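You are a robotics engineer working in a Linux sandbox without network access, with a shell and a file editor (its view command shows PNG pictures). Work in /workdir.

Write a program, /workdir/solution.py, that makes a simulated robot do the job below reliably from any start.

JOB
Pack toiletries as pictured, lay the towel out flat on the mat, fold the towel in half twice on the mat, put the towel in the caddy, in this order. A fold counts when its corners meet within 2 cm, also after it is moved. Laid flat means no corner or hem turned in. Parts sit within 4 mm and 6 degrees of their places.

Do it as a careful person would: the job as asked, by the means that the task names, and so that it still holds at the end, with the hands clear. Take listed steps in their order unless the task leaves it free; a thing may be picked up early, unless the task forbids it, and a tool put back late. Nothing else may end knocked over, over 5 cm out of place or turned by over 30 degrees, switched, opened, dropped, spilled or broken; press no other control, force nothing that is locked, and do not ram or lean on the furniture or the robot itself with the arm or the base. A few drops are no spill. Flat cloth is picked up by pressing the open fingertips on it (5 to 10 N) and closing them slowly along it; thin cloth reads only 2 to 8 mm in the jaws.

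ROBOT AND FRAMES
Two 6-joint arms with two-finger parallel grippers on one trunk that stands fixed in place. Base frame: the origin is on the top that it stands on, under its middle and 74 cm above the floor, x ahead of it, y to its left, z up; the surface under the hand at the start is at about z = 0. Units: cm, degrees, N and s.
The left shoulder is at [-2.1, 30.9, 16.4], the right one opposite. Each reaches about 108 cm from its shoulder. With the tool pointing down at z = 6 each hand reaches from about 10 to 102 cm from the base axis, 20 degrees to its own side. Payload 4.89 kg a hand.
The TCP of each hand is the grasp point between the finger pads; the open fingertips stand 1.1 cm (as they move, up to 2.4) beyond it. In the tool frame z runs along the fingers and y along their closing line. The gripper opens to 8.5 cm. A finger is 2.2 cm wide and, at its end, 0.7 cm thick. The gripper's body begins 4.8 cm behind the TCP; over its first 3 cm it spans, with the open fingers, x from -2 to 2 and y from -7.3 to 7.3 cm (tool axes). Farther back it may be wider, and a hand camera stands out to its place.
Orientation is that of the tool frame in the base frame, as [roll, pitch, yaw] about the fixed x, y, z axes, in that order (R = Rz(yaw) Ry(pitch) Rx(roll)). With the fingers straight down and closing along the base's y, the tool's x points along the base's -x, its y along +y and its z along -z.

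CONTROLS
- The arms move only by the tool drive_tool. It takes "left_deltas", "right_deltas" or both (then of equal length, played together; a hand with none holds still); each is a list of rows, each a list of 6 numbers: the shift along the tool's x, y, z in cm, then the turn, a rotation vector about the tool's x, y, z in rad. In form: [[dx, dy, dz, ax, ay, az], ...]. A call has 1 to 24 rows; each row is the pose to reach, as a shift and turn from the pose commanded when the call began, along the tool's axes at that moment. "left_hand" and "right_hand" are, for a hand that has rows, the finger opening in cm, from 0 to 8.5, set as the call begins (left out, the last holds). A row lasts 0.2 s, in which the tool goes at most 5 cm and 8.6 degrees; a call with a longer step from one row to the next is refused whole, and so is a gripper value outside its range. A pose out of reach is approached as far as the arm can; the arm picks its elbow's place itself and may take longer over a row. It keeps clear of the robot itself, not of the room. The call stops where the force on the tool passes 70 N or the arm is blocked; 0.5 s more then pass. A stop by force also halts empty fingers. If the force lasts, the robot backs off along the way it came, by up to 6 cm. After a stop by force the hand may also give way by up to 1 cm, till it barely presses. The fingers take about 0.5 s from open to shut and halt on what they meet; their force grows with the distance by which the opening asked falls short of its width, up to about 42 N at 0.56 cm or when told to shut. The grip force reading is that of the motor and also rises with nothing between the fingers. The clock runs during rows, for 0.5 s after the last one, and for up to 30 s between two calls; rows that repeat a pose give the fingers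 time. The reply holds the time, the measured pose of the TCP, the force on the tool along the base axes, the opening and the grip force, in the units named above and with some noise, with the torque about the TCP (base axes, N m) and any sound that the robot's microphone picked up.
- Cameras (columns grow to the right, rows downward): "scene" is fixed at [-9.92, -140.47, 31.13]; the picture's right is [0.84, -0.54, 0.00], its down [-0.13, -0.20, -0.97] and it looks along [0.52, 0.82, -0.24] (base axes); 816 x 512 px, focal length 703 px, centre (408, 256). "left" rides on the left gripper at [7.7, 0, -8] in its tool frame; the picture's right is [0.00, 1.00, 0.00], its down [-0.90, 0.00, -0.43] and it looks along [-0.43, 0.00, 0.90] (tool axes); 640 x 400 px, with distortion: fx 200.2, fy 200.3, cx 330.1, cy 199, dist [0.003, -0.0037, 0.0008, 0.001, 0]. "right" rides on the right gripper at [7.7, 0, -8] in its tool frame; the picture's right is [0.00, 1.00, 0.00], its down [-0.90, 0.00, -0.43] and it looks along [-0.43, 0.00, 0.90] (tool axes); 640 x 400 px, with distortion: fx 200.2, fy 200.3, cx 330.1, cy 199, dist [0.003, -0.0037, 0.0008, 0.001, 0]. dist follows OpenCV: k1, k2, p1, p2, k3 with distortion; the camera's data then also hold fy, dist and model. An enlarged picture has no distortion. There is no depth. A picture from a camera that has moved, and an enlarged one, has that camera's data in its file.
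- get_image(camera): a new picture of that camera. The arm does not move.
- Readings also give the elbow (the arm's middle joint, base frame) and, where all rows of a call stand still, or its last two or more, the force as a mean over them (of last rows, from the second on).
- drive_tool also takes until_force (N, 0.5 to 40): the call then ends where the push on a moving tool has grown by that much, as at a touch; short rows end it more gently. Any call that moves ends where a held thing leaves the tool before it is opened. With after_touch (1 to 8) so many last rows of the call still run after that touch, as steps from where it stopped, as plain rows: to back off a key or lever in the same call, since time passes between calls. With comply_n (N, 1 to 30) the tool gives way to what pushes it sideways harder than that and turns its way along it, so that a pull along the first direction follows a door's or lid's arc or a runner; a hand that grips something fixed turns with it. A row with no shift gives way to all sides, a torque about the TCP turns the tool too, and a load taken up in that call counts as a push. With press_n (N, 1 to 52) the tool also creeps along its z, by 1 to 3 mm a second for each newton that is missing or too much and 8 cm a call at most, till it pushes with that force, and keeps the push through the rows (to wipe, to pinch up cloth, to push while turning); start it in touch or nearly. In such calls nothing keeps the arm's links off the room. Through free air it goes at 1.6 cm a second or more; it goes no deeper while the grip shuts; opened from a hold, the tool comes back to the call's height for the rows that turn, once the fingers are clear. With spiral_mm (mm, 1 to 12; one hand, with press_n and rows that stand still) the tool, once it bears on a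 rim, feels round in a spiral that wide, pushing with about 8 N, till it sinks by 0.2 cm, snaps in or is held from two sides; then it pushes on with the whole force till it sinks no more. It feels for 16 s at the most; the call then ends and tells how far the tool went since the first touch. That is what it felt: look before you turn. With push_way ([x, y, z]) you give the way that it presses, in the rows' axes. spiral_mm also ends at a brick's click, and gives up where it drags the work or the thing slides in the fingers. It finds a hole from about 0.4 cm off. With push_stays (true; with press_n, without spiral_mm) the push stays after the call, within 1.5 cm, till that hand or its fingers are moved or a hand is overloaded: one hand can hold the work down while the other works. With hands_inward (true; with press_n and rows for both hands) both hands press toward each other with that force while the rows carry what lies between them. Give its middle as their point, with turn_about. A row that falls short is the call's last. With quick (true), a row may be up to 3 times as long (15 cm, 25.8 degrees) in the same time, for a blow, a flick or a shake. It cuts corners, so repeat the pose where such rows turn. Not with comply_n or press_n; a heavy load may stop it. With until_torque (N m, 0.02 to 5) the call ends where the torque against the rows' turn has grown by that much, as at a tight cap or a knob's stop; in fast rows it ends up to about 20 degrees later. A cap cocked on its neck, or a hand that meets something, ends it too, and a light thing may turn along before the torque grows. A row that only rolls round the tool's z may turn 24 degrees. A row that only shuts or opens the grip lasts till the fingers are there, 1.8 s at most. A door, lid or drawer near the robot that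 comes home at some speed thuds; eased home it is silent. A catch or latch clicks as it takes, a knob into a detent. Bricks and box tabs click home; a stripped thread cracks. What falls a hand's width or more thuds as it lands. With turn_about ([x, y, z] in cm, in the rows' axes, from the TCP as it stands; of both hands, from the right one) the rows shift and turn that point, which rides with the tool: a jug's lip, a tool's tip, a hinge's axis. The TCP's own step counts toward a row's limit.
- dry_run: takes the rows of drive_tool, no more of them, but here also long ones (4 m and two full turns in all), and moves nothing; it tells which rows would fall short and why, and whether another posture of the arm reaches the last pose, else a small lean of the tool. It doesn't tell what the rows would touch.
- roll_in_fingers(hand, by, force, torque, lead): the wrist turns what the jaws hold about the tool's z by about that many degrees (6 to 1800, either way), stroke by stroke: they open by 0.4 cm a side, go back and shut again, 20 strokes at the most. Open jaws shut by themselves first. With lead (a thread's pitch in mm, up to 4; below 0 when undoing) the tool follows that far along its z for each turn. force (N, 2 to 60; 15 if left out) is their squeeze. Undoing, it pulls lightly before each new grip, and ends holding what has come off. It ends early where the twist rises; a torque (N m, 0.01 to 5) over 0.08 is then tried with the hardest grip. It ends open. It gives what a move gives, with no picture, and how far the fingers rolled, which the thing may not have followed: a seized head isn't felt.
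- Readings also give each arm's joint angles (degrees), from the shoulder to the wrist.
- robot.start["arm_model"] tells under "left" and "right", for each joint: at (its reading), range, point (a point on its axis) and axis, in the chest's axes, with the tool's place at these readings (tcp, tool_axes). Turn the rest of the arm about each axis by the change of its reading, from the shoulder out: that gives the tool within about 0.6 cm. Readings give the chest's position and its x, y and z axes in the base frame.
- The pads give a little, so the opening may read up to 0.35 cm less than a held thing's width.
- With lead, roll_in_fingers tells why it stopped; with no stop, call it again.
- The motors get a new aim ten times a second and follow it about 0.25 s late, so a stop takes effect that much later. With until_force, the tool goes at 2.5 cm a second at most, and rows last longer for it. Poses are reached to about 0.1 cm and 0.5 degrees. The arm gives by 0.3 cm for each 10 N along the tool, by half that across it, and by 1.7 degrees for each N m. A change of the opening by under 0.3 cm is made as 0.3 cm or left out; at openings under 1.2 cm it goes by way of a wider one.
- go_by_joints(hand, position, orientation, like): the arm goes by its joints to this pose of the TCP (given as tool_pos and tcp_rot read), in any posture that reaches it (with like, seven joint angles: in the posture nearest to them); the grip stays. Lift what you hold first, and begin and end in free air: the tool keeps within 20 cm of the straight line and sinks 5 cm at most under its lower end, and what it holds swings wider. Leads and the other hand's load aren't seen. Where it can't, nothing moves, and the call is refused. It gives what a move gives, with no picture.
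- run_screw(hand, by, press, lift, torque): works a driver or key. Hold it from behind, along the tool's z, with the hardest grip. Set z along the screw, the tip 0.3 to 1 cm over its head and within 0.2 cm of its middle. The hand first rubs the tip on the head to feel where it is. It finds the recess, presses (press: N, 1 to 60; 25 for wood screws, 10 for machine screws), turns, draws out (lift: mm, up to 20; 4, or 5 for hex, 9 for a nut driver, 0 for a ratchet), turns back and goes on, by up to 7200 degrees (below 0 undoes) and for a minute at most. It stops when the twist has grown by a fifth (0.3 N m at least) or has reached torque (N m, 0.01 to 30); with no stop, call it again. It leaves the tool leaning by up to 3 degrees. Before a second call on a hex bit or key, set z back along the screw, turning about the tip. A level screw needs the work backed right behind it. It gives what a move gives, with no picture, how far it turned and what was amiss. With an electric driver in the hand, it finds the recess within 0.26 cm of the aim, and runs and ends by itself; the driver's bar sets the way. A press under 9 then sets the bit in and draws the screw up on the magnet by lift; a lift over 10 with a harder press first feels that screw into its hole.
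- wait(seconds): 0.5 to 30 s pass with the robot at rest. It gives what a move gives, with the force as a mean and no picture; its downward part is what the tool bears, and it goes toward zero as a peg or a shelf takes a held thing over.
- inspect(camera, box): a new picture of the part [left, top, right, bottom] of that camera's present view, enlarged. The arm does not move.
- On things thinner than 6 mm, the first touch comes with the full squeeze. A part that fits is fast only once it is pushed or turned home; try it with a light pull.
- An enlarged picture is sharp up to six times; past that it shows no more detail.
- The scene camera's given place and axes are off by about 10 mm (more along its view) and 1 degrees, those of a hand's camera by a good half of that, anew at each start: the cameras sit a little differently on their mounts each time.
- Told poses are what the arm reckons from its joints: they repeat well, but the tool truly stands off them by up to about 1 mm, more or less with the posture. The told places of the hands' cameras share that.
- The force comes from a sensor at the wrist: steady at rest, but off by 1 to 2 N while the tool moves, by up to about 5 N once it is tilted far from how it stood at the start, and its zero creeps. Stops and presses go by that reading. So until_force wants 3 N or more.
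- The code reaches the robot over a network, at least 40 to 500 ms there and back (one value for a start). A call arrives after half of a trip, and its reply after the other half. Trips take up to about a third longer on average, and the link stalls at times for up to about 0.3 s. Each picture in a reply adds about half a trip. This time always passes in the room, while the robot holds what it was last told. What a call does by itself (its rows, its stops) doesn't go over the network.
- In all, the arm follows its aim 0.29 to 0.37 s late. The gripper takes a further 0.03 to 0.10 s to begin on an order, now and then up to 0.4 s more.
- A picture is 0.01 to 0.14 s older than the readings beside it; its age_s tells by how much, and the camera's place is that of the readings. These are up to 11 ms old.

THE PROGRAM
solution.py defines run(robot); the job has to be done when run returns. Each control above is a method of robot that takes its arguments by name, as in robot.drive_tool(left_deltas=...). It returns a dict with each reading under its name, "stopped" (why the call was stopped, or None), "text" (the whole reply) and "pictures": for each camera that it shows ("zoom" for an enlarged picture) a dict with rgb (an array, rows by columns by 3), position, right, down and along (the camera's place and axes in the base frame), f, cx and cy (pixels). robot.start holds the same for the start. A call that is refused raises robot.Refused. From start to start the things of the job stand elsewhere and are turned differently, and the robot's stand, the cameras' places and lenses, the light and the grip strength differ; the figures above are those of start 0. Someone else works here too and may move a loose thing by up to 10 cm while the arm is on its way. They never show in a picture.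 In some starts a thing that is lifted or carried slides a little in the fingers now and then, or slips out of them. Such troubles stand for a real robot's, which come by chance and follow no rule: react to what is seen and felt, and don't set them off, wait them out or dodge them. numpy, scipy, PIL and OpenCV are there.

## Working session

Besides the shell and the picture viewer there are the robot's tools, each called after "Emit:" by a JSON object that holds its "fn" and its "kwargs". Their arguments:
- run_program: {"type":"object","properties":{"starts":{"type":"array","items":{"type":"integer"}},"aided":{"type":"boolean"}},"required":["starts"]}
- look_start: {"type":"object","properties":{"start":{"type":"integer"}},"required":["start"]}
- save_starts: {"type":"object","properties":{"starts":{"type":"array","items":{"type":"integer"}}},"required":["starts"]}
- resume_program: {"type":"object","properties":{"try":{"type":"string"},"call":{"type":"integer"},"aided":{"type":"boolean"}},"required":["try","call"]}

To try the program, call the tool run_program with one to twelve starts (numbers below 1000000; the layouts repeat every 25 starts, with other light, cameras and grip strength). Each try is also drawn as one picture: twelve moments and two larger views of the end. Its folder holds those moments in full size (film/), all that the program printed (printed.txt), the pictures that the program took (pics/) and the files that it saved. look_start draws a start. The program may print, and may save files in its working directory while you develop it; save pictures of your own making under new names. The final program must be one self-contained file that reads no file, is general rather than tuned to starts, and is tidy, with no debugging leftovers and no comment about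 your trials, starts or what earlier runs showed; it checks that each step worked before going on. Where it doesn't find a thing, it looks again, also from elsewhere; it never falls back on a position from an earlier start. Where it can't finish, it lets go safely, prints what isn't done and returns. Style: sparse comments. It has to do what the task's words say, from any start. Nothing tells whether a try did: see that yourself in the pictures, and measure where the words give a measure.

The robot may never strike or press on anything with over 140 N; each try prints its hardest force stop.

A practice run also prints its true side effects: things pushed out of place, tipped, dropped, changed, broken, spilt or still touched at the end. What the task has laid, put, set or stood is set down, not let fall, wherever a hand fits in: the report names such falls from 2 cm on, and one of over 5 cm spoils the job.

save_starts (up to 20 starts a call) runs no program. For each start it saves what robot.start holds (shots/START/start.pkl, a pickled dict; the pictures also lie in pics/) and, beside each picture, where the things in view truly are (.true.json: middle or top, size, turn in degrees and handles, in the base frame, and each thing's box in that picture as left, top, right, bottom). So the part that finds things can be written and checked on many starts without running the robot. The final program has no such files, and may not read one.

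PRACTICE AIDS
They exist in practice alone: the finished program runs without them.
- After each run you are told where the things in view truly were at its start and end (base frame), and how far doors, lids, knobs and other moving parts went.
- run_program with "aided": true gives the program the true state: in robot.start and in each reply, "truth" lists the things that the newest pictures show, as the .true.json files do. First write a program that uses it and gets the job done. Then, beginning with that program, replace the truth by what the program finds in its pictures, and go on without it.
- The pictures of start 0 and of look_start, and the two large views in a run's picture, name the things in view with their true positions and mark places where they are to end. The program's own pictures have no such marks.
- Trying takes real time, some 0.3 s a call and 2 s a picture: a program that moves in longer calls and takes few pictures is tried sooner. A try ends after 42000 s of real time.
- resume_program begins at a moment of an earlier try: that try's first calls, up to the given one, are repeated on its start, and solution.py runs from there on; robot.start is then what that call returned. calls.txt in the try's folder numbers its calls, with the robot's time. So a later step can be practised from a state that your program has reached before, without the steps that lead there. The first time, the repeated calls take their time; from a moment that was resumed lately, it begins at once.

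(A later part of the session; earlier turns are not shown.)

Emit:
{"fn": "run_program", "kwargs": {"starts": [812,813,814,815,816,817,818,819,820,821,822,823]}}

```text
start 812: the program ran to its end; ended at 529 s after 225 calls; force stops 0; side effects: none; picture: runs/157_start812/film.png
truly, at the start (base frame, cm): caddy middle [36.4, -41.8, 1.6], turned -88.0 degrees; soap dish middle [30.2, -18.6, 1.3], turned -90.0 degrees; pink soap middle [38.7, -18.6, 1.6], turned -85.0 degrees; travel shampoo middle [44.7, -26.7, 5.1], turned 0.0 degrees; soap dish lid middle [47.0, -18.6, 1.5], turned -90.0 degrees; shampoo cap middle [33.7, -26.7, 1.3], turned 90.0 degrees; towel middle [33.6, 30.9, 0.4], its own corners [[20.7, 54.5, 0.3], [18.6, 10.4, 0.4], [46.0, 8.0, 0.4], [47.7, 51.7, 0.2]], 100% lying open; mat top [38.5, 17.0, 0.2], turned -90.0 degrees; caddy top [31.7, -42.0, 0.4], turned -88.0 degrees; caddy leaflet middle [64.6, -32.0, 13.3], turned -90.0 degrees; white toiletry tray middle [38.7, -21.1, 0.6], turned -90.0 degrees
truly, at the end (base frame, cm): caddy middle [36.4, -41.9, 1.6], turned -88.0 degrees; soap dish middle [49.0, -37.5, 1.3], turned -88.0 degrees; pink soap middle [49.0, -37.5, 2.0], turned -88.0 degrees; travel shampoo middle [49.4, -47.1, 5.1], turned -88.0 degrees; soap dish lid middle [49.0, -37.5, 2.6], turned -88.0 degrees; shampoo cap middle [49.4, -47.1, 9.5], turned 93.0 degrees; towel middle [31.9, -42.2, 1.6], its own corners [[21.3, -36.1, 2.5], [21.8, -36.3, 0.7], [21.0, -36.2, 1.3], [21.0, -36.7, 1.8]], 27% lying open; mat top [38.5, 17.0, 0.2], turned -90.0 degrees; caddy top [31.7, -42.1, 0.4], turned -88.0 degrees; emergency lantern middle [47.3, 66.4, 7.5], turned -90.0 degrees; mosquito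 trap middle [46.3, 55.4, 6.8], turned -93.0 degrees; caddy leaflet middle [64.6, -32.0, 13.3], turned -90.0 degrees; green lead middle [32.0, 63.8, 0.2]; charging chart middle [63.9, 89.0, 18.7], turned -90.0 degrees; white toiletry tray middle [38.7, -21.1, 0.6], turned -90.0 degrees

start 813: the program ran to its end; ended at 448 s after 222 calls; force stops 0; side effects: none; picture: runs/157_start813/film.png
truly, at the start (base frame, cm): caddy middle [34.4, -92.1, 1.6], turned -85.0 degrees; soap dish middle [31.5, -68.5, 1.3], turned -90.0 degrees; pink soap middle [40.0, -68.5, 1.6], turned -85.0 degrees; travel shampoo middle [46.0, -76.6, 5.1], turned 0.0 degrees; soap dish lid middle [48.3, -68.5, 1.5], turned -90.0 degrees; shampoo cap middle [35.0, -76.6, 1.3], turned 90.0 degrees; towel middle [31.7, -20.2, 0.4], its own corners [[19.1, 2.9, 0.6], [17.1, -41.0, 0.4], [44.6, -42.6, 0.4], [45.1, 0.7, 0.1]], 100% lying open; mat top [38.5, -33.0, 0.2], turned -90.0 degrees; caddy top [29.7, -92.5, 0.4], turned -85.0 degrees; mosquito trap middle [47.0, 4.6, 6.9], turned -89.0 degrees; emergency lantern middle [47.3, 16.4, 7.5], turned -90.0 degrees; green lead middle [32.0, 13.8, 0.2]; wifi router middle [48.1, 27.8, 7.3], turned -90.0 degrees; yellow lead middle [22.5, 10.3, 0.2]; green small plug middle [34.2, 28.5, 0.5], turned 0.0 degrees; white toiletry tray middle [40.0, -71.0, 0.6], turned -90.0 degrees
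truly, at the end (base frame, cm): caddy middle [34.4, -92.2, 1.6], turned -85.0 degrees; soap dish middle [46.8, -87.4, 1.3], turned -85.0 degrees; travel shampoo middle [47.5, -96.9, 5.1], turned -85.0 degrees; soap dish lid middle [46.8, -87.4, 2.6], turned -85.0 degrees; shampoo cap middle [47.5, -96.9, 9.5], turned 94.0 degrees; towel middle [29.5, -93.6, 1.6], its own corners [[19.5, -87.2, 2.6], [19.6, -87.5, 0.7], [19.3, -87.6, 1.4], [18.3, -88.2, 1.7]], 26% lying open; mat top [38.5, -33.0, 0.2], turned -90.0 degrees; caddy top [29.7, -92.6, 0.4], turned -85.0 degrees; caddy leaflet middle [64.6, -82.0, 13.3], turned -90.0 degrees; charging chart middle [63.9, 39.0, 18.7], turned -90.0 degrees; battery pack middle [47.1, 61.2, 6.9], turned -90.0 degrees; light switch rocker middle [73.5, -115.0, 45.3], turned to 7.0 degrees (shut -7.0, open 7.0); wifi router middle [48.1, 27.8, 7.3], turned -90.0 degrees; green small plug middle [34.2, 28.5, 0.5], turned 0.0 degrees; green wide plug middle [29.8, 28.7, 0.5], turned 0.0 degrees; emergency lantern middle [47.3, 16.4, 7.5], turned -90.0 degrees
truly, parts that move: light switch rocker turns from -7 (shut) to 7 (open) degrees: 7 at the start, 7 to 7 on the way, 7 at the end

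start 814: the program ran to its end; ended at 262 s after 124 calls; force stops 0; side effects: none; picture: runs/157_start814/film.png
truly, at the start (base frame, cm): caddy middle [33.2, -91.1, 1.6], turned -89.0 degrees; soap dish middle [31.5, -68.5, 1.3], turned -90.0 degrees; pink soap middle [40.0, -68.5, 1.6], turned -85.0 degrees; travel shampoo middle [46.0, -76.6, 5.1], turned 0.0 degrees; soap dish lid middle [48.3, -68.5, 1.5], turned -90.0 degrees; shampoo cap middle [35.0, -76.6, 1.3], turned 90.0 degrees; towel middle [33.8, -19.8, 0.4], its own corners [[23.7, 5.0, 0.8], [16.6, -38.5, 0.3], [43.6, -44.0, 0.4], [50.4, -0.5, 0.3]], 100% lying open; mat top [38.5, -33.0, 0.2], turned -90.0 degrees; caddy top [28.5, -91.2, 0.4], turned -89.0 degrees; mosquito trap middle [47.0, 4.5, 6.8], turned -90.0 degrees; emergency lantern middle [47.3, 16.4, 7.5], turned -90.0 degrees; white toiletry tray middle [40.0, -71.0, 0.6], turned -90.0 degrees; wifi router middle [48.1, 27.8, 7.3], turned -90.0 degrees; green lead middle [32.0, 13.8, 0.2]
truly, at the end (base frame, cm): caddy middle [33.2, -91.2, 1.6], turned -89.0 degrees; soap dish middle [45.9, -87.0, 1.3], turned -89.0 degrees; travel shampoo middle [54.0, -78.9, 2.1], turned 0.0 degrees; soap dish lid middle [45.9, -87.0, 2.6], turned -89.0 degrees; shampoo cap middle [35.0, -76.6, 1.3], turned 90.0 degrees; towel middle [33.8, -19.8, 0.4], its own corners [[23.7, 5.0, 0.8], [16.6, -38.5, 0.3], [43.6, -44.0, 0.4], [50.4, -0.5, 0.3]], 100% lying open; mat top [38.5, -33.0, 0.2], turned -90.0 degrees; caddy top [28.5, -91.3, 0.4], turned -89.0 degrees; caddy leaflet middle [65.4, -82.5, 13.3], turned -90.0 degrees; white toiletry tray middle [39.9, -71.0, 0.6], turned -90.0 degrees; charging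 chart middle [63.9, 39.0, 18.7], turned -90.0 degrees
Not done: packing the toiletries; laying out, folding and stowing the towel (the shampoo was not found).

start 815: the program ran to its end; ended at 462 s after 210 calls; force stops 0; side effects: none; picture: runs/157_start815/film.png
truly, at the start (base frame, cm): caddy middle [33.6, -93.3, 1.6], turned -90.0 degrees; soap dish middle [31.8, -69.6, 1.3], turned -92.0 degrees; pink soap middle [40.3, -69.9, 1.6], turned -87.0 degrees; travel shampoo middle [46.0, -78.2, 5.1], turned -2.0 degrees; soap dish lid middle [48.6, -70.2, 1.5], turned -92.0 degrees; shampoo cap middle [35.0, -77.8, 1.3], turned 88.0 degrees; towel middle [34.2, -20.5, 0.4], its own corners [[21.8, 3.3, 0.7], [19.0, -40.7, 0.4], [46.4, -43.4, 0.4], [48.7, -0.3, 0.3]], 100% lying open; mat top [38.5, -33.0, 0.2], turned -90.0 degrees; caddy top [28.9, -93.4, 0.4], turned -90.0 degrees; mosquito trap middle [47.0, 4.5, 6.8], turned -90.0 degrees; emergency lantern middle [47.3, 16.4, 7.5], turned -90.0 degrees; green lead middle [32.0, 13.8, 0.2]; white toiletry tray middle [40.2, -72.4, 0.6], turned -92.0 degrees; yellow lead middle [22.5, 10.3, 0.2]; wifi router middle [48.1, 27.8, 7.3], turned -90.0 degrees
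truly, at the end (base frame, cm): caddy middle [33.6, -93.4, 1.6], turned -90.0 degrees; soap dish middle [46.4, -89.5, 1.3], turned -90.0 degrees; travel shampoo middle [46.3, -99.1, 5.1], turned -90.0 degrees; soap dish lid middle [46.4, -89.5, 2.6], turned -90.0 degrees; shampoo cap middle [46.3, -99.1, 9.7], turned 88.0 degrees; towel middle [28.7, -94.2, 1.7], its own corners [[18.6, -87.6, 2.4], [19.0, -87.7, 0.7], [18.4, -87.6, 1.3], [18.0, -88.1, 1.8]], 27% lying open; mat top [38.5, -33.0, 0.2], turned -90.0 degrees; caddy top [28.9, -93.4, 0.4], turned -90.0 degrees; charging chart middle [63.9, 39.0, 18.7], turned -90.0 degrees; caddy leaflet middle [64.6, -82.0, 13.3], turned -90.0 degrees; wifi router middle [48.1, 27.8, 7.3], turned -90.0 degrees; green small plug middle [34.2, 28.5, 0.5], turned 0.0 degrees; green wide plug middle [29.8, 28.7, 0.5], turned 0.0 degrees; yellow small plug middle [24.7, 24.2, 0.6], turned 0.0 degrees; emergency lantern middle [47.3, 16.4, 7.5], turned -90.0 degrees; yellow wide plug middle [20.3, 24.2, 0.5], turned 0.0 degrees

start 816: the program ran to its end; ended at 449 s after 228 calls; force stops 0; side effects: none; picture: runs/157_start816/film.png
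truly, at the start (base frame, cm): caddy middle [36.0, -41.6, 1.6], turned -90.0 degrees; soap dish middle [31.5, -18.5, 1.3], turned -90.0 degrees; pink soap middle [40.0, -18.5, 1.6], turned -85.0 degrees; travel shampoo middle [46.0, -26.6, 5.1], turned 0.0 degrees; soap dish lid middle [48.3, -18.5, 1.5], turned -90.0 degrees; shampoo cap middle [35.0, -26.6, 1.3], turned 90.0 degrees; towel middle [38.5, 29.1, 0.4], its own corners [[26.7, 53.2, 0.3], [22.6, 9.3, 0.4], [50.0, 5.8, 0.4], [53.2, 49.7, 0.9]], 100% lying open; mat top [38.5, 17.0, 0.2], turned -90.0 degrees; caddy top [31.3, -41.6, 0.4], turned -90.0 degrees; caddy leaflet middle [64.6, -32.0, 13.3], turned -90.0 degrees; white toiletry tray middle [40.0, -21.0, 0.6], turned -90.0 degrees
truly, at the end (base frame, cm): caddy middle [36.0, -41.7, 1.6], turned -91.0 degrees; soap dish middle [48.8, -38.0, 1.3], turned -90.0 degrees; pink soap middle [48.8, -38.1, 2.0], turned -91.0 degrees; travel shampoo middle [48.7, -47.5, 5.1], turned -91.0 degrees; soap dish lid middle [48.8, -38.0, 2.6], turned -90.0 degrees; shampoo cap middle [48.7, -47.5, 9.5], turned 109.0 degrees; towel middle [31.5, -41.5, 1.6], its own corners [[21.6, -34.8, 2.4], [21.8, -34.7, 0.7], [21.4, -34.6, 1.3], [20.4, -35.4, 1.7]], 27% lying open; mat top [38.5, 17.0, 0.2], turned -90.0 degrees; caddy top [31.3, -41.7, 0.4], turned -91.0 degrees; emergency lantern middle [47.3, 66.4, 7.5], turned -90.0 degrees; mosquito trap middle [47.0, 54.5, 6.8], turned -90.0 degrees; wifi router middle [48.1, 77.8, 7.3], turned -90.0 degrees; caddy leaflet middle [64.6, -32.0, 13.3], turned -90.0 degrees; green lead middle [32.0, 63.8, 0.2]; charging chart middle [63.9, 89.0, 18.7], turned -90.0 degrees; white toiletry tray middle [40.0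, -21.0, 0.6], turned -90.0 degrees

start 817: the program ran to its end; ended at 422 s after 204 calls; force stops 0; side effects: none; picture: runs/157_start817/film.png
truly, at the start (base frame, cm): caddy middle [34.6, -91.5, 1.6], turned -93.0 degrees; soap dish middle [31.5, -68.5, 1.3], turned -90.0 degrees; pink soap middle [40.0, -68.5, 1.6], turned -85.0 degrees; travel shampoo middle [46.0, -76.6, 5.1], turned 0.0 degrees; soap dish lid middle [48.3, -68.5, 1.5], turned -90.0 degrees; shampoo cap middle [35.0, -76.6, 1.3], turned 90.0 degrees; towel middle [33.9, -18.8, 0.4], its own corners [[19.5, 3.6, 0.7], [20.9, -40.5, 0.4], [48.5, -40.1, 0.4], [45.4, 1.9, 1.4]], 100% lying open; mat top [38.5, -33.0, 0.2], turned -90.0 degrees; caddy top [29.9, -91.3, 0.4], turned -93.0 degrees; mosquito trap middle [46.2, 6.6, 6.8], turned -98.0 degrees; emergency lantern middle [47.3, 16.4, 7.5], turned -90.0 degrees; green lead middle [32.0, 13.8, 0.2]; wifi router middle [48.1, 27.8, 7.3], turned -90.0 degrees; white toiletry tray middle [40.0, -71.0, 0.6], turned -90.0 degrees; yellow lead middle [22.5, 10.3, 0.2]
truly, at the end (base frame, cm): caddy middle [34.7, -91.6, 1.6], turned -93.0 degrees; soap dish middle [47.7, -88.5, 1.3], turned -93.0 degrees; pink soap middle [47.7, -88.5, 2.0], turned -93.0 degrees; travel shampoo middle [47.0, -98.1, 5.1], turned -94.0 degrees; soap dish lid middle [47.7, -88.5, 2.6], turned -93.0 degrees; shampoo cap middle [47.0, -98.1, 9.5], turned 87.0 degrees; towel middle [29.4, -91.8, 1.6], its own corners [[19.8, -84.3, 2.5], [20.2, -84.5, 0.7], [19.8, -84.3, 1.5], [19.5, -84.7, 2.0]], 27% lying open; mat top [38.5, -33.0, 0.2], turned -90.0 degrees; caddy top [30.0, -91.3, 0.4], turned -93.0 degrees; charging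 chart middle [63.9, 39.0, 18.7], turned -90.0 degrees; caddy leaflet middle [64.6, -82.0, 13.3], turned -90.0 degrees; wifi router middle [48.1, 27.8, 7.3], turned -90.0 degrees; green small plug middle [34.2, 28.5, 0.5], turned 0.0 degrees; green wide plug middle [29.8, 28.7, 0.5], turned 0.0 degrees; yellow small plug middle [24.7, 24.2, 0.6], turned 0.0 degrees; emergency lantern middle [47.3, 16.4, 7.5], turned -90.0 degrees

start 818: the program ran to its end; ended at 479 s after 222 calls; force stops 0; side effects: none; picture: runs/157_start818/film.png
truly, at the start (base frame, cm): caddy middle [35.5, -42.8, 1.6], turned -89.0 degrees; soap dish middle [31.5, -18.5, 1.3], turned -90.0 degrees; pink soap middle [40.0, -18.5, 1.6], turned -85.0 degrees; travel shampoo middle [46.0, -26.6, 5.1], turned 0.0 degrees; soap dish lid middle [48.3, -18.5, 1.5], turned -90.0 degrees; shampoo cap middle [35.0, -26.6, 1.3], turned 90.0 degrees; towel middle [40.7, 28.3, 0.4], its own corners [[27.9, 51.5, 0.3], [26.2, 7.5, 0.4], [53.8, 5.9, 0.4], [54.6, 49.0, 1.9]], 100% lying open; mat top [38.5, 17.0, 0.2], turned -90.0 degrees; caddy top [30.8, -42.9, 0.4], turned -89.0 degrees; caddy leaflet middle [64.5, -32.4, 13.3], turned -90.0 degrees; white toiletry tray middle [40.0, -21.0, 0.6], turned -90.0 degrees; mosquito trap middle [47.0, 54.5, 6.8], turned -90.0 degrees
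truly, at the end (base frame, cm): caddy middle [35.5, -42.8, 1.6], turned -89.0 degrees; soap dish middle [48.2, -38.8, 1.3], turned -89.0 degrees; pink soap middle [48.2, -38.9, 2.0], turned -89.0 degrees; travel shampoo middle [48.3, -48.4, 5.1], turned -89.0 degrees; soap dish lid middle [48.2, -38.8, 2.6], turned -89.0 degrees; shampoo cap middle [48.3, -48.4, 9.5], turned 92.0 degrees; towel middle [31.0, -43.2, 1.6], its own corners [[20.7, -36.6, 2.3], [21.0, -36.7, 0.7], [20.3, -36.7, 1.2], [20.2, -37.6, 1.8]], 26% lying open; caddy top [30.8, -42.9, 0.4], turned -89.0 degrees; emergency lantern middle [47.3, 66.4, 7.5], turned -90.0 degrees; wifi router middle [48.1, 77.8, 7.3], turned -90.0 degrees; mosquito trap middle [47.0, 54.5, 6.8], turned -90.0 degrees; caddy leaflet middle [64.5, -32.4, 13.3], turned -90.0 degrees; charging chart middle [63.8, 89.0, 18.7], turned -90.0 degrees; white toiletry tray middle [40.0, -21.0, 0.6], turned -90.0 degrees

start 819: the program ran to its end; ended at 456 s after 219 calls; force stops 0; side effects: none; picture: runs/157_start819/film.png
truly, at the start (base frame, cm): caddy middle [36.5, -37.1, 1.6], turned -92.0 degrees; soap dish middle [22.2, -14.2, 1.3], turned -87.0 degrees; pink soap middle [30.7, -13.8, 1.6], turned -82.0 degrees; travel shampoo middle [37.1, -21.6, 5.1], turned 3.0 degrees; soap dish lid middle [39.0, -13.4, 1.5], turned -87.0 degrees; shampoo cap middle [26.1, -22.1, 1.3], turned 93.0 degrees; towel middle [37.0, 34.7, 0.5], its own corners [[17.9, 53.5, 0.3], [27.9, 11.3, 0.4], [54.9, 16.2, 0.4], [44.6, 54.8, 2.0]], 100% lying open; mat top [38.5, 22.0, 0.2], turned -90.0 degrees; caddy top [31.8, -36.9, 0.4], turned -92.0 degrees; caddy leaflet middle [64.6, -27.0, 13.3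], turned -90.0 degrees; white toiletry tray middle [30.8, -16.3, 0.6], turned -87.0 degrees
truly, at the end (base frame, cm): caddy middle [36.5, -37.1, 1.6], turned -92.0 degrees; soap dish middle [49.4, -33.8, 1.3], turned -92.0 degrees; pink soap middle [49.3, -33.8, 2.0], turned -92.0 degrees; travel shampoo middle [49.1, -43.4, 5.1], turned -92.0 degrees; soap dish lid middle [49.4, -33.8, 2.6], turned -92.0 degrees; shampoo cap middle [49.1, -43.4, 9.5], turned 90.0 degrees; towel middle [31.4, -37.4, 1.7], its own corners [[21.6, -29.7, 2.4], [22.4, -30.1, 0.7], [21.9, -29.6, 1.4], [21.5, -29.9, 1.8]], 26% lying open; mat top [38.5, 22.0, 0.2], turned -90.0 degrees; caddy top [31.8, -36.9, 0.4], turned -92.0 degrees; mosquito trap middle [47.0, 59.5, 6.8], turned -90.0 degrees; green lead middle [32.0, 68.8, 0.2]; caddy leaflet middle [64.6, -27.0, 13.3], turned -90.0 degrees; charging chart middle [63.9, 94.0, 18.7], turned -90.0 degrees

start 820: the program ran to its end; ended at 523 s after 224 calls; force stops 0; side effects: none; picture: runs/157_start820/film.png
truly, at the start (base frame, cm): caddy middle [26.9, -92.2, 1.6], turned -95.0 degrees; soap dish middle [31.5, -68.5, 1.3], turned -90.0 degrees; pink soap middle [40.0, -68.5, 1.6], turned -85.0 degrees; travel shampoo middle [46.0, -76.6, 5.1], turned 0.0 degrees; soap dish lid middle [48.3, -68.5, 1.5], turned -90.0 degrees; shampoo cap middle [35.0, -76.6, 1.3], turned 90.0 degrees; towel middle [32.4, -21.6, 0.4], its own corners [[18.9, 1.6, 0.6], [17.9, -42.5, 0.4], [45.4, -44.2, 0.4], [46.3, -0.2, 0.3]], 100% lying open; mat top [38.5, -33.0, 0.2], turned -90.0 degrees; caddy top [22.2, -91.8, 0.4], turned -95.0 degrees; mosquito trap middle [47.0, 4.5, 6.8], turned -90.0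 degrees; emergency lantern middle [47.3, 16.4, 7.5], turned -90.0 degrees; green lead middle [32.0, 13.8, 0.2]; white toiletry tray middle [40.0, -71.0, 0.6], turned -90.0 degrees; wifi router middle [48.1, 27.8, 7.3], turned -90.0 degrees; yellow lead middle [22.5, 10.3, 0.2]
truly, at the end (base frame, cm): caddy middle [27.0, -92.3, 1.6], turned -95.0 degrees; soap dish middle [40.0, -89.6, 1.3], turned -95.0 degrees; travel shampoo middle [39.1, -99.1, 5.1], turned -95.0 degrees; soap dish lid middle [40.0, -89.6, 2.6], turned -95.0 degrees; shampoo cap middle [39.1, -99.1, 9.5], turned 87.0 degrees; towel middle [21.8, -91.9, 1.6], its own corners [[13.0, -83.8, 2.6], [13.3, -84.2, 0.7], [12.8, -83.9, 1.4], [11.8, -84.1, 1.9]], 27% lying open; mat top [38.5, -33.0, 0.2], turned -90.0 degrees; caddy top [22.3, -91.9, 0.4], turned -95.0 degrees; charging chart middle [63.9, 39.0, 18.7], turned -90.0 degrees; battery pack middle [47.1, 61.2, 6.9], turned -90.0 degrees; wifi router middle [48.1, 27.8, 7.3], turned -90.0 degrees; green small plug middle [34.2, 28.5, 0.5], turned 0.0 degrees; green wide plug middle [29.8, 28.7, 0.5], turned 0.0 degrees; caddy leaflet middle [64.6, -82.0, 13.3], turned -90.0 degrees; yellow small plug middle [24.7, 24.2, 0.6], turned 0.0 degrees; emergency lantern middle [47.3, 16.4, 7.5], turned -90.0 degrees

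start 821: the program ran to its end; ended at 489 s after 213 calls; force stops 0; side effects: none; picture: runs/157_start821/film.png
truly, at the start (base frame, cm): caddy middle [31.5, -92.5, 1.6], turned -88.0 degrees; soap dish middle [28.0, -69.1, 1.3], turned -87.0 degrees; pink soap middle [36.5, -68.7, 1.6], turned -82.0 degrees; travel shampoo middle [42.9, -76.5, 5.1], turned 3.0 degrees; soap dish lid middle [44.8, -68.3, 1.5], turned -87.0 degrees; shampoo cap middle [31.9, -77.0, 1.3], turned 93.0 degrees; towel middle [33.7, -21.5, 0.4], its own corners [[20.0, 1.6, 0.7], [19.4, -42.5, 0.4], [46.9, -44.0, 0.4], [47.5, -0.2, 0.7]], 100% lying open; mat top [38.5, -33.0, 0.2], turned -90.0 degrees; caddy top [26.8, -92.7, 0.4], turned -88.0 degrees; mosquito trap middle [47.0, 4.5, 6.8], turned -90.0 degrees; emergency lantern middle [47.3, 16.4, 7.5], turned -90.0 degrees; green lead middle [32.0, 13.8, 0.2]; yellow lead middle [22.5, 10.3, 0.2]; white toiletry tray middle [36.7, -71.2, 0.6], turned -87.0 degrees
truly, at the end (base frame, cm): caddy middle [31.6, -92.6, 1.6], turned -88.0 degrees; soap dish middle [44.2, -88.3, 1.3], turned -88.0 degrees; pink soap middle [44.2, -88.3, 2.0], turned -87.0 degrees; travel shampoo middle [44.5, -97.9, 5.1], turned -88.0 degrees; soap dish lid middle [44.2, -88.3, 2.6], turned -88.0 degrees; shampoo cap middle [44.5, -97.9, 9.5], turned 95.0 degrees; towel middle [26.4, -93.6, 1.6], its own corners [[16.5, -86.6, 2.6], [17.1, -86.8, 0.7], [16.7, -86.4, 1.4], [15.9, -87.0, 1.9]], 26% lying open; mat top [38.5, -33.0, 0.2], turned -90.0 degrees; caddy top [26.9, -92.8, 0.4], turned -88.0 degrees; charging chart middle [63.9, 39.0, 18.7], turned -90.0 degrees; battery pack middle [47.1, 61.2, 6.9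], turned -90.0 degrees; wifi router middle [48.1, 27.8, 7.3], turned -90.0 degrees; caddy leaflet middle [64.5, -82.0, 13.3], turned -91.0 degrees; green small plug middle [34.2, 28.5, 0.5], turned 0.0 degrees; green wide plug middle [29.8, 28.7, 0.5], turned 0.0 degrees; yellow small plug middle [24.7, 24.2, 0.6], turned 0.0 degrees

start 822: the program ran to its end; ended at 442 s after 212 calls; force stops 0; side effects: none; picture: runs/157_start822/film.png
truly, at the start (base frame, cm): caddy middle [33.6, -51.5, 1.6], turned -89.0 degrees; soap dish middle [27.7, -28.7, 1.3], turned -88.0 degrees; pink soap middle [36.2, -28.4, 1.6], turned -83.0 degrees; travel shampoo middle [42.4, -36.4, 5.1], turned 2.0 degrees; soap dish lid middle [44.5, -28.2, 1.5], turned -88.0 degrees; shampoo cap middle [31.4, -36.7, 1.3], turned 92.0 degrees; towel middle [37.8, 19.6, 0.4], its own corners [[24.6, 42.9, 0.8], [23.2, -1.1, 0.4], [50.7, -3.1, 0.4], [50.7, 39.8, 1.3]], 100% lying open; mat top [38.5, 7.0, 0.2], turned -90.0 degrees; caddy top [28.9, -51.6, 0.4], turned -89.0 degrees; caddy leaflet middle [64.6, -42.0, 13.3], turned -90.0 degrees; white toiletry tray middle [36.3, -30.9, 0.6], turned -88.0 degrees
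truly, at the end (base frame, cm): caddy middle [33.7, -51.6, 1.6], turned -89.0 degrees; soap dish middle [46.3, -47.5, 1.3], turned -89.0 degrees; pink soap middle [46.3, -47.6, 2.0], turned -89.0 degrees; travel shampoo middle [46.5, -57.1, 5.1], turned -89.0 degrees; soap dish lid middle [46.3, -47.5, 2.6], turned -89.0 degrees; shampoo cap middle [46.5, -57.1, 9.5], turned 93.0 degrees; towel middle [28.9, -52.4, 1.6], its own corners [[18.8, -45.5, 2.4], [19.2, -46.2, 0.7], [18.7, -45.7, 1.2], [18.2, -45.9, 1.8]], 27% lying open; mat top [38.5, 7.0, 0.2], turned -90.0 degrees; caddy top [29.0, -51.7, 0.4], turned -89.0 degrees; emergency lantern middle [47.3, 56.4, 7.5], turned -90.0 degrees; mosquito trap middle [46.9, 44.6, 6.8], turned -91.0 degrees; green lead middle [32.0, 53.8, 0.2]; caddy leaflet middle [64.6, -42.0, 13.3], turned -90.0 degrees; yellow lead middle [22.5, 50.3, 0.2]; charging chart middle [63.9, 79.0, 18.7], turned -90.0 degrees; white toiletry tray middle [36.3, -30.9, 0.6], turned -88.0 degrees

start 823: the program ran to its end; ended at 440 s after 215 calls; force stops 0; side effects: none; picture: runs/157_start823/film.png
truly, at the start (base frame, cm): caddy middle [36.0, -43.1, 1.6], turned -91.0 degrees; soap dish middle [31.5, -18.5, 1.3], turned -90.0 degrees; pink soap middle [40.0, -18.5, 1.6], turned -85.0 degrees; travel shampoo middle [46.0, -26.6, 5.1], turned 0.0 degrees; soap dish lid middle [48.3, -18.5, 1.5], turned -90.0 degrees; shampoo cap middle [35.0, -26.6, 1.3], turned 90.0 degrees; towel middle [33.6, 29.6, 0.4], its own corners [[16.9, 50.5, 0.4], [22.3, 6.8, 0.4], [49.8, 9.3, 0.4], [43.9, 52.7, 0.1]], 100% lying open; mat top [38.5, 17.0, 0.2], turned -90.0 degrees; caddy top [31.3, -43.0, 0.4],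 turned -91.0 degrees; caddy leaflet middle [64.6, -32.0, 13.3], turned -90.0 degrees; white toiletry tray middle [40.0, -21.0, 0.6], turned -90.0 degrees
truly, at the end (base frame, cm): caddy middle [36.0, -43.1, 1.6], turned -91.0 degrees; soap dish middle [48.8, -39.5, 1.3], turned -91.0 degrees; pink soap middle [48.8, -39.5, 2.0], turned -91.0 degrees; travel shampoo middle [48.6, -49.1, 5.1], turned -91.0 degrees; soap dish lid middle [48.8, -39.5, 2.6], turned -91.0 degrees; shampoo cap middle [48.6, -49.1, 9.5], turned 89.0 degrees; towel middle [31.5, -43.5, 1.6], its own corners [[21.8, -36.5, 2.5], [22.2, -36.6, 0.7], [21.9, -36.4, 1.3], [21.1, -36.6, 1.7]], 27% lying open; mat top [38.5, 17.0, 0.2], turned -90.0 degrees; caddy top [31.3, -43.0, 0.4], turned -91.0 degrees; emergency lantern middle [47.3, 66.4, 7.5], turned -90.0 degrees; wifi router middle [48.1, 77.8, 7.3], turned -90.0 degrees; mosquito trap middle [46.7, 53.7, 6.8], turned -85.0 degrees; green lead middle [32.0, 63.8, 0.2]; caddy leaflet middle [64.6, -32.0, 13.3], turned -90.0 degrees; charging chart middle [63.9, 89.0, 18.7], turned -90.0 degrees; white toiletry tray middle [40.0, -21.0, 0.6], turned -90.0 degrees
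```

View /workdir/runs/157_start814/film.png

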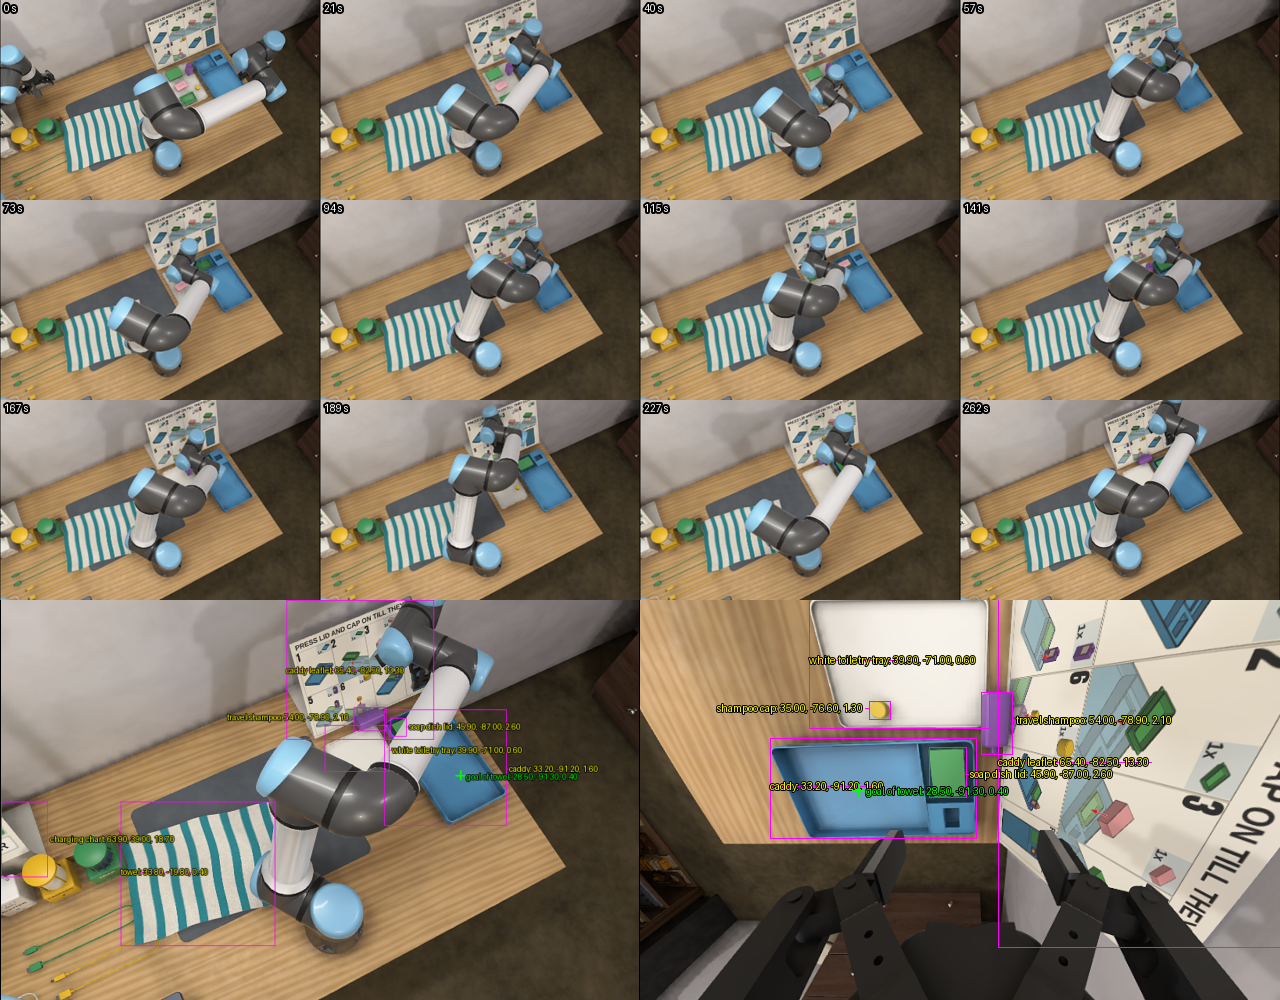

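```bash
cd /workdir && cut -c1-260 runs/157_start814/calls.txt | tail -75; ls runs/157_start814/pics | tail -50
```

```text
50 107.5 s drive_tool
51 107.7 s inspect
52 110.1 s drive_tool
53 114.7 s drive_tool
54 115.0 s inspect
55 117.5 s drive_tool
56 119.0 s drive_tool
57 124.7 s drive_tool
58 126.2 s drive_tool
59 126.6 s inspect
60 129.5 s drive_tool
61 133.0 s drive_tool
62 135.2 s drive_tool
63 137.5 s drive_tool
64 139.0 s drive_tool
65 140.6 s drive_tool
66 142.3 s drive_tool
67 144.7 s drive_tool
68 146.4 s drive_tool
69 148.1 s drive_tool
70 149.7 s drive_tool
71 151.8 s drive_tool
72 152.1 s inspect
73 154.5 s drive_tool
74 154.8 s inspect
75 157.1 s drive_tool
76 157.4 s inspect
77 162.4 s drive_tool
78 164.0 s drive_tool
79 164.3 s inspect
80 167.3 s drive_tool
81 168.9 s drive_tool
82 170.8 s drive_tool
83 172.2 s drive_tool
84 175.7 s drive_tool
85 176.0 s inspect
86 178.8 s drive_tool
87 179.1 s inspect
88 181.2 s drive_tool
89 181.5 s inspect
90 185.5 s drive_tool
91 189.1 s drive_tool
92 190.8 s drive_tool
93 192.9 s drive_tool
94 197.1 s drive_tool
95 200.8 s drive_tool
96 203.2 s drive_tool
97 206.1 s drive_tool
98 208.2 s drive_tool
99 213.4 s drive_tool
100 213.7 s inspect
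101 216.7 s drive_tool
102 217.0 s inspect
103 219.9 s drive_tool
104 220.2 s inspect
105 222.9 s drive_tool
106 223.2 s inspect
107 227.3 s drive_tool
108 227.6 s inspect
109 231.8 s drive_tool
110 232.0 s inspect
111 236.1 s drive_tool
112 236.4 s inspect
113 240.7 s drive_tool
114 241.0 s inspect
115 245.3 s drive_tool
116 245.7 s inspect
117 249.8 s drive_tool
118 250.1 s inspect
119 253.6 s drive_tool
120 253.9 s inspect
121 257.4 s drive_tool
122 257.7 s inspect
123 260.5 s drive_tool
124 261.8 s drive_tool
053_zoom.json
053_zoom.png
062_zoom.json
062_zoom.png
064_zoom.json
064_zoom.png
067_zoom.json
067_zoom.png
071_zoom.json
071_zoom.png
077_zoom.json
077_zoom.png
093_zoom.json
093_zoom.png
095_zoom.json
095_zoom.png
098_zoom.json
098_zoom.png
101_zoom.json
101_zoom.png
108_zoom.json
108_zoom.png
111_zoom.json
111_zoom.png
113_zoom.json
113_zoom.png
127_zoom.json
127_zoom.png
129_zoom.json
129_zoom.png
131_zoom.json
131_zoom.png
133_zoom.json
133_zoom.png
136_zoom.json
136_zoom.png
138_zoom.json
138_zoom.png
140_zoom.json
140_zoom.png
143_zoom.json
143_zoom.png
145_zoom.json
145_zoom.png
147_zoom.json
147_zoom.png
150_zoom.json
150_zoom.png
152_zoom.json
152_zoom.png
```

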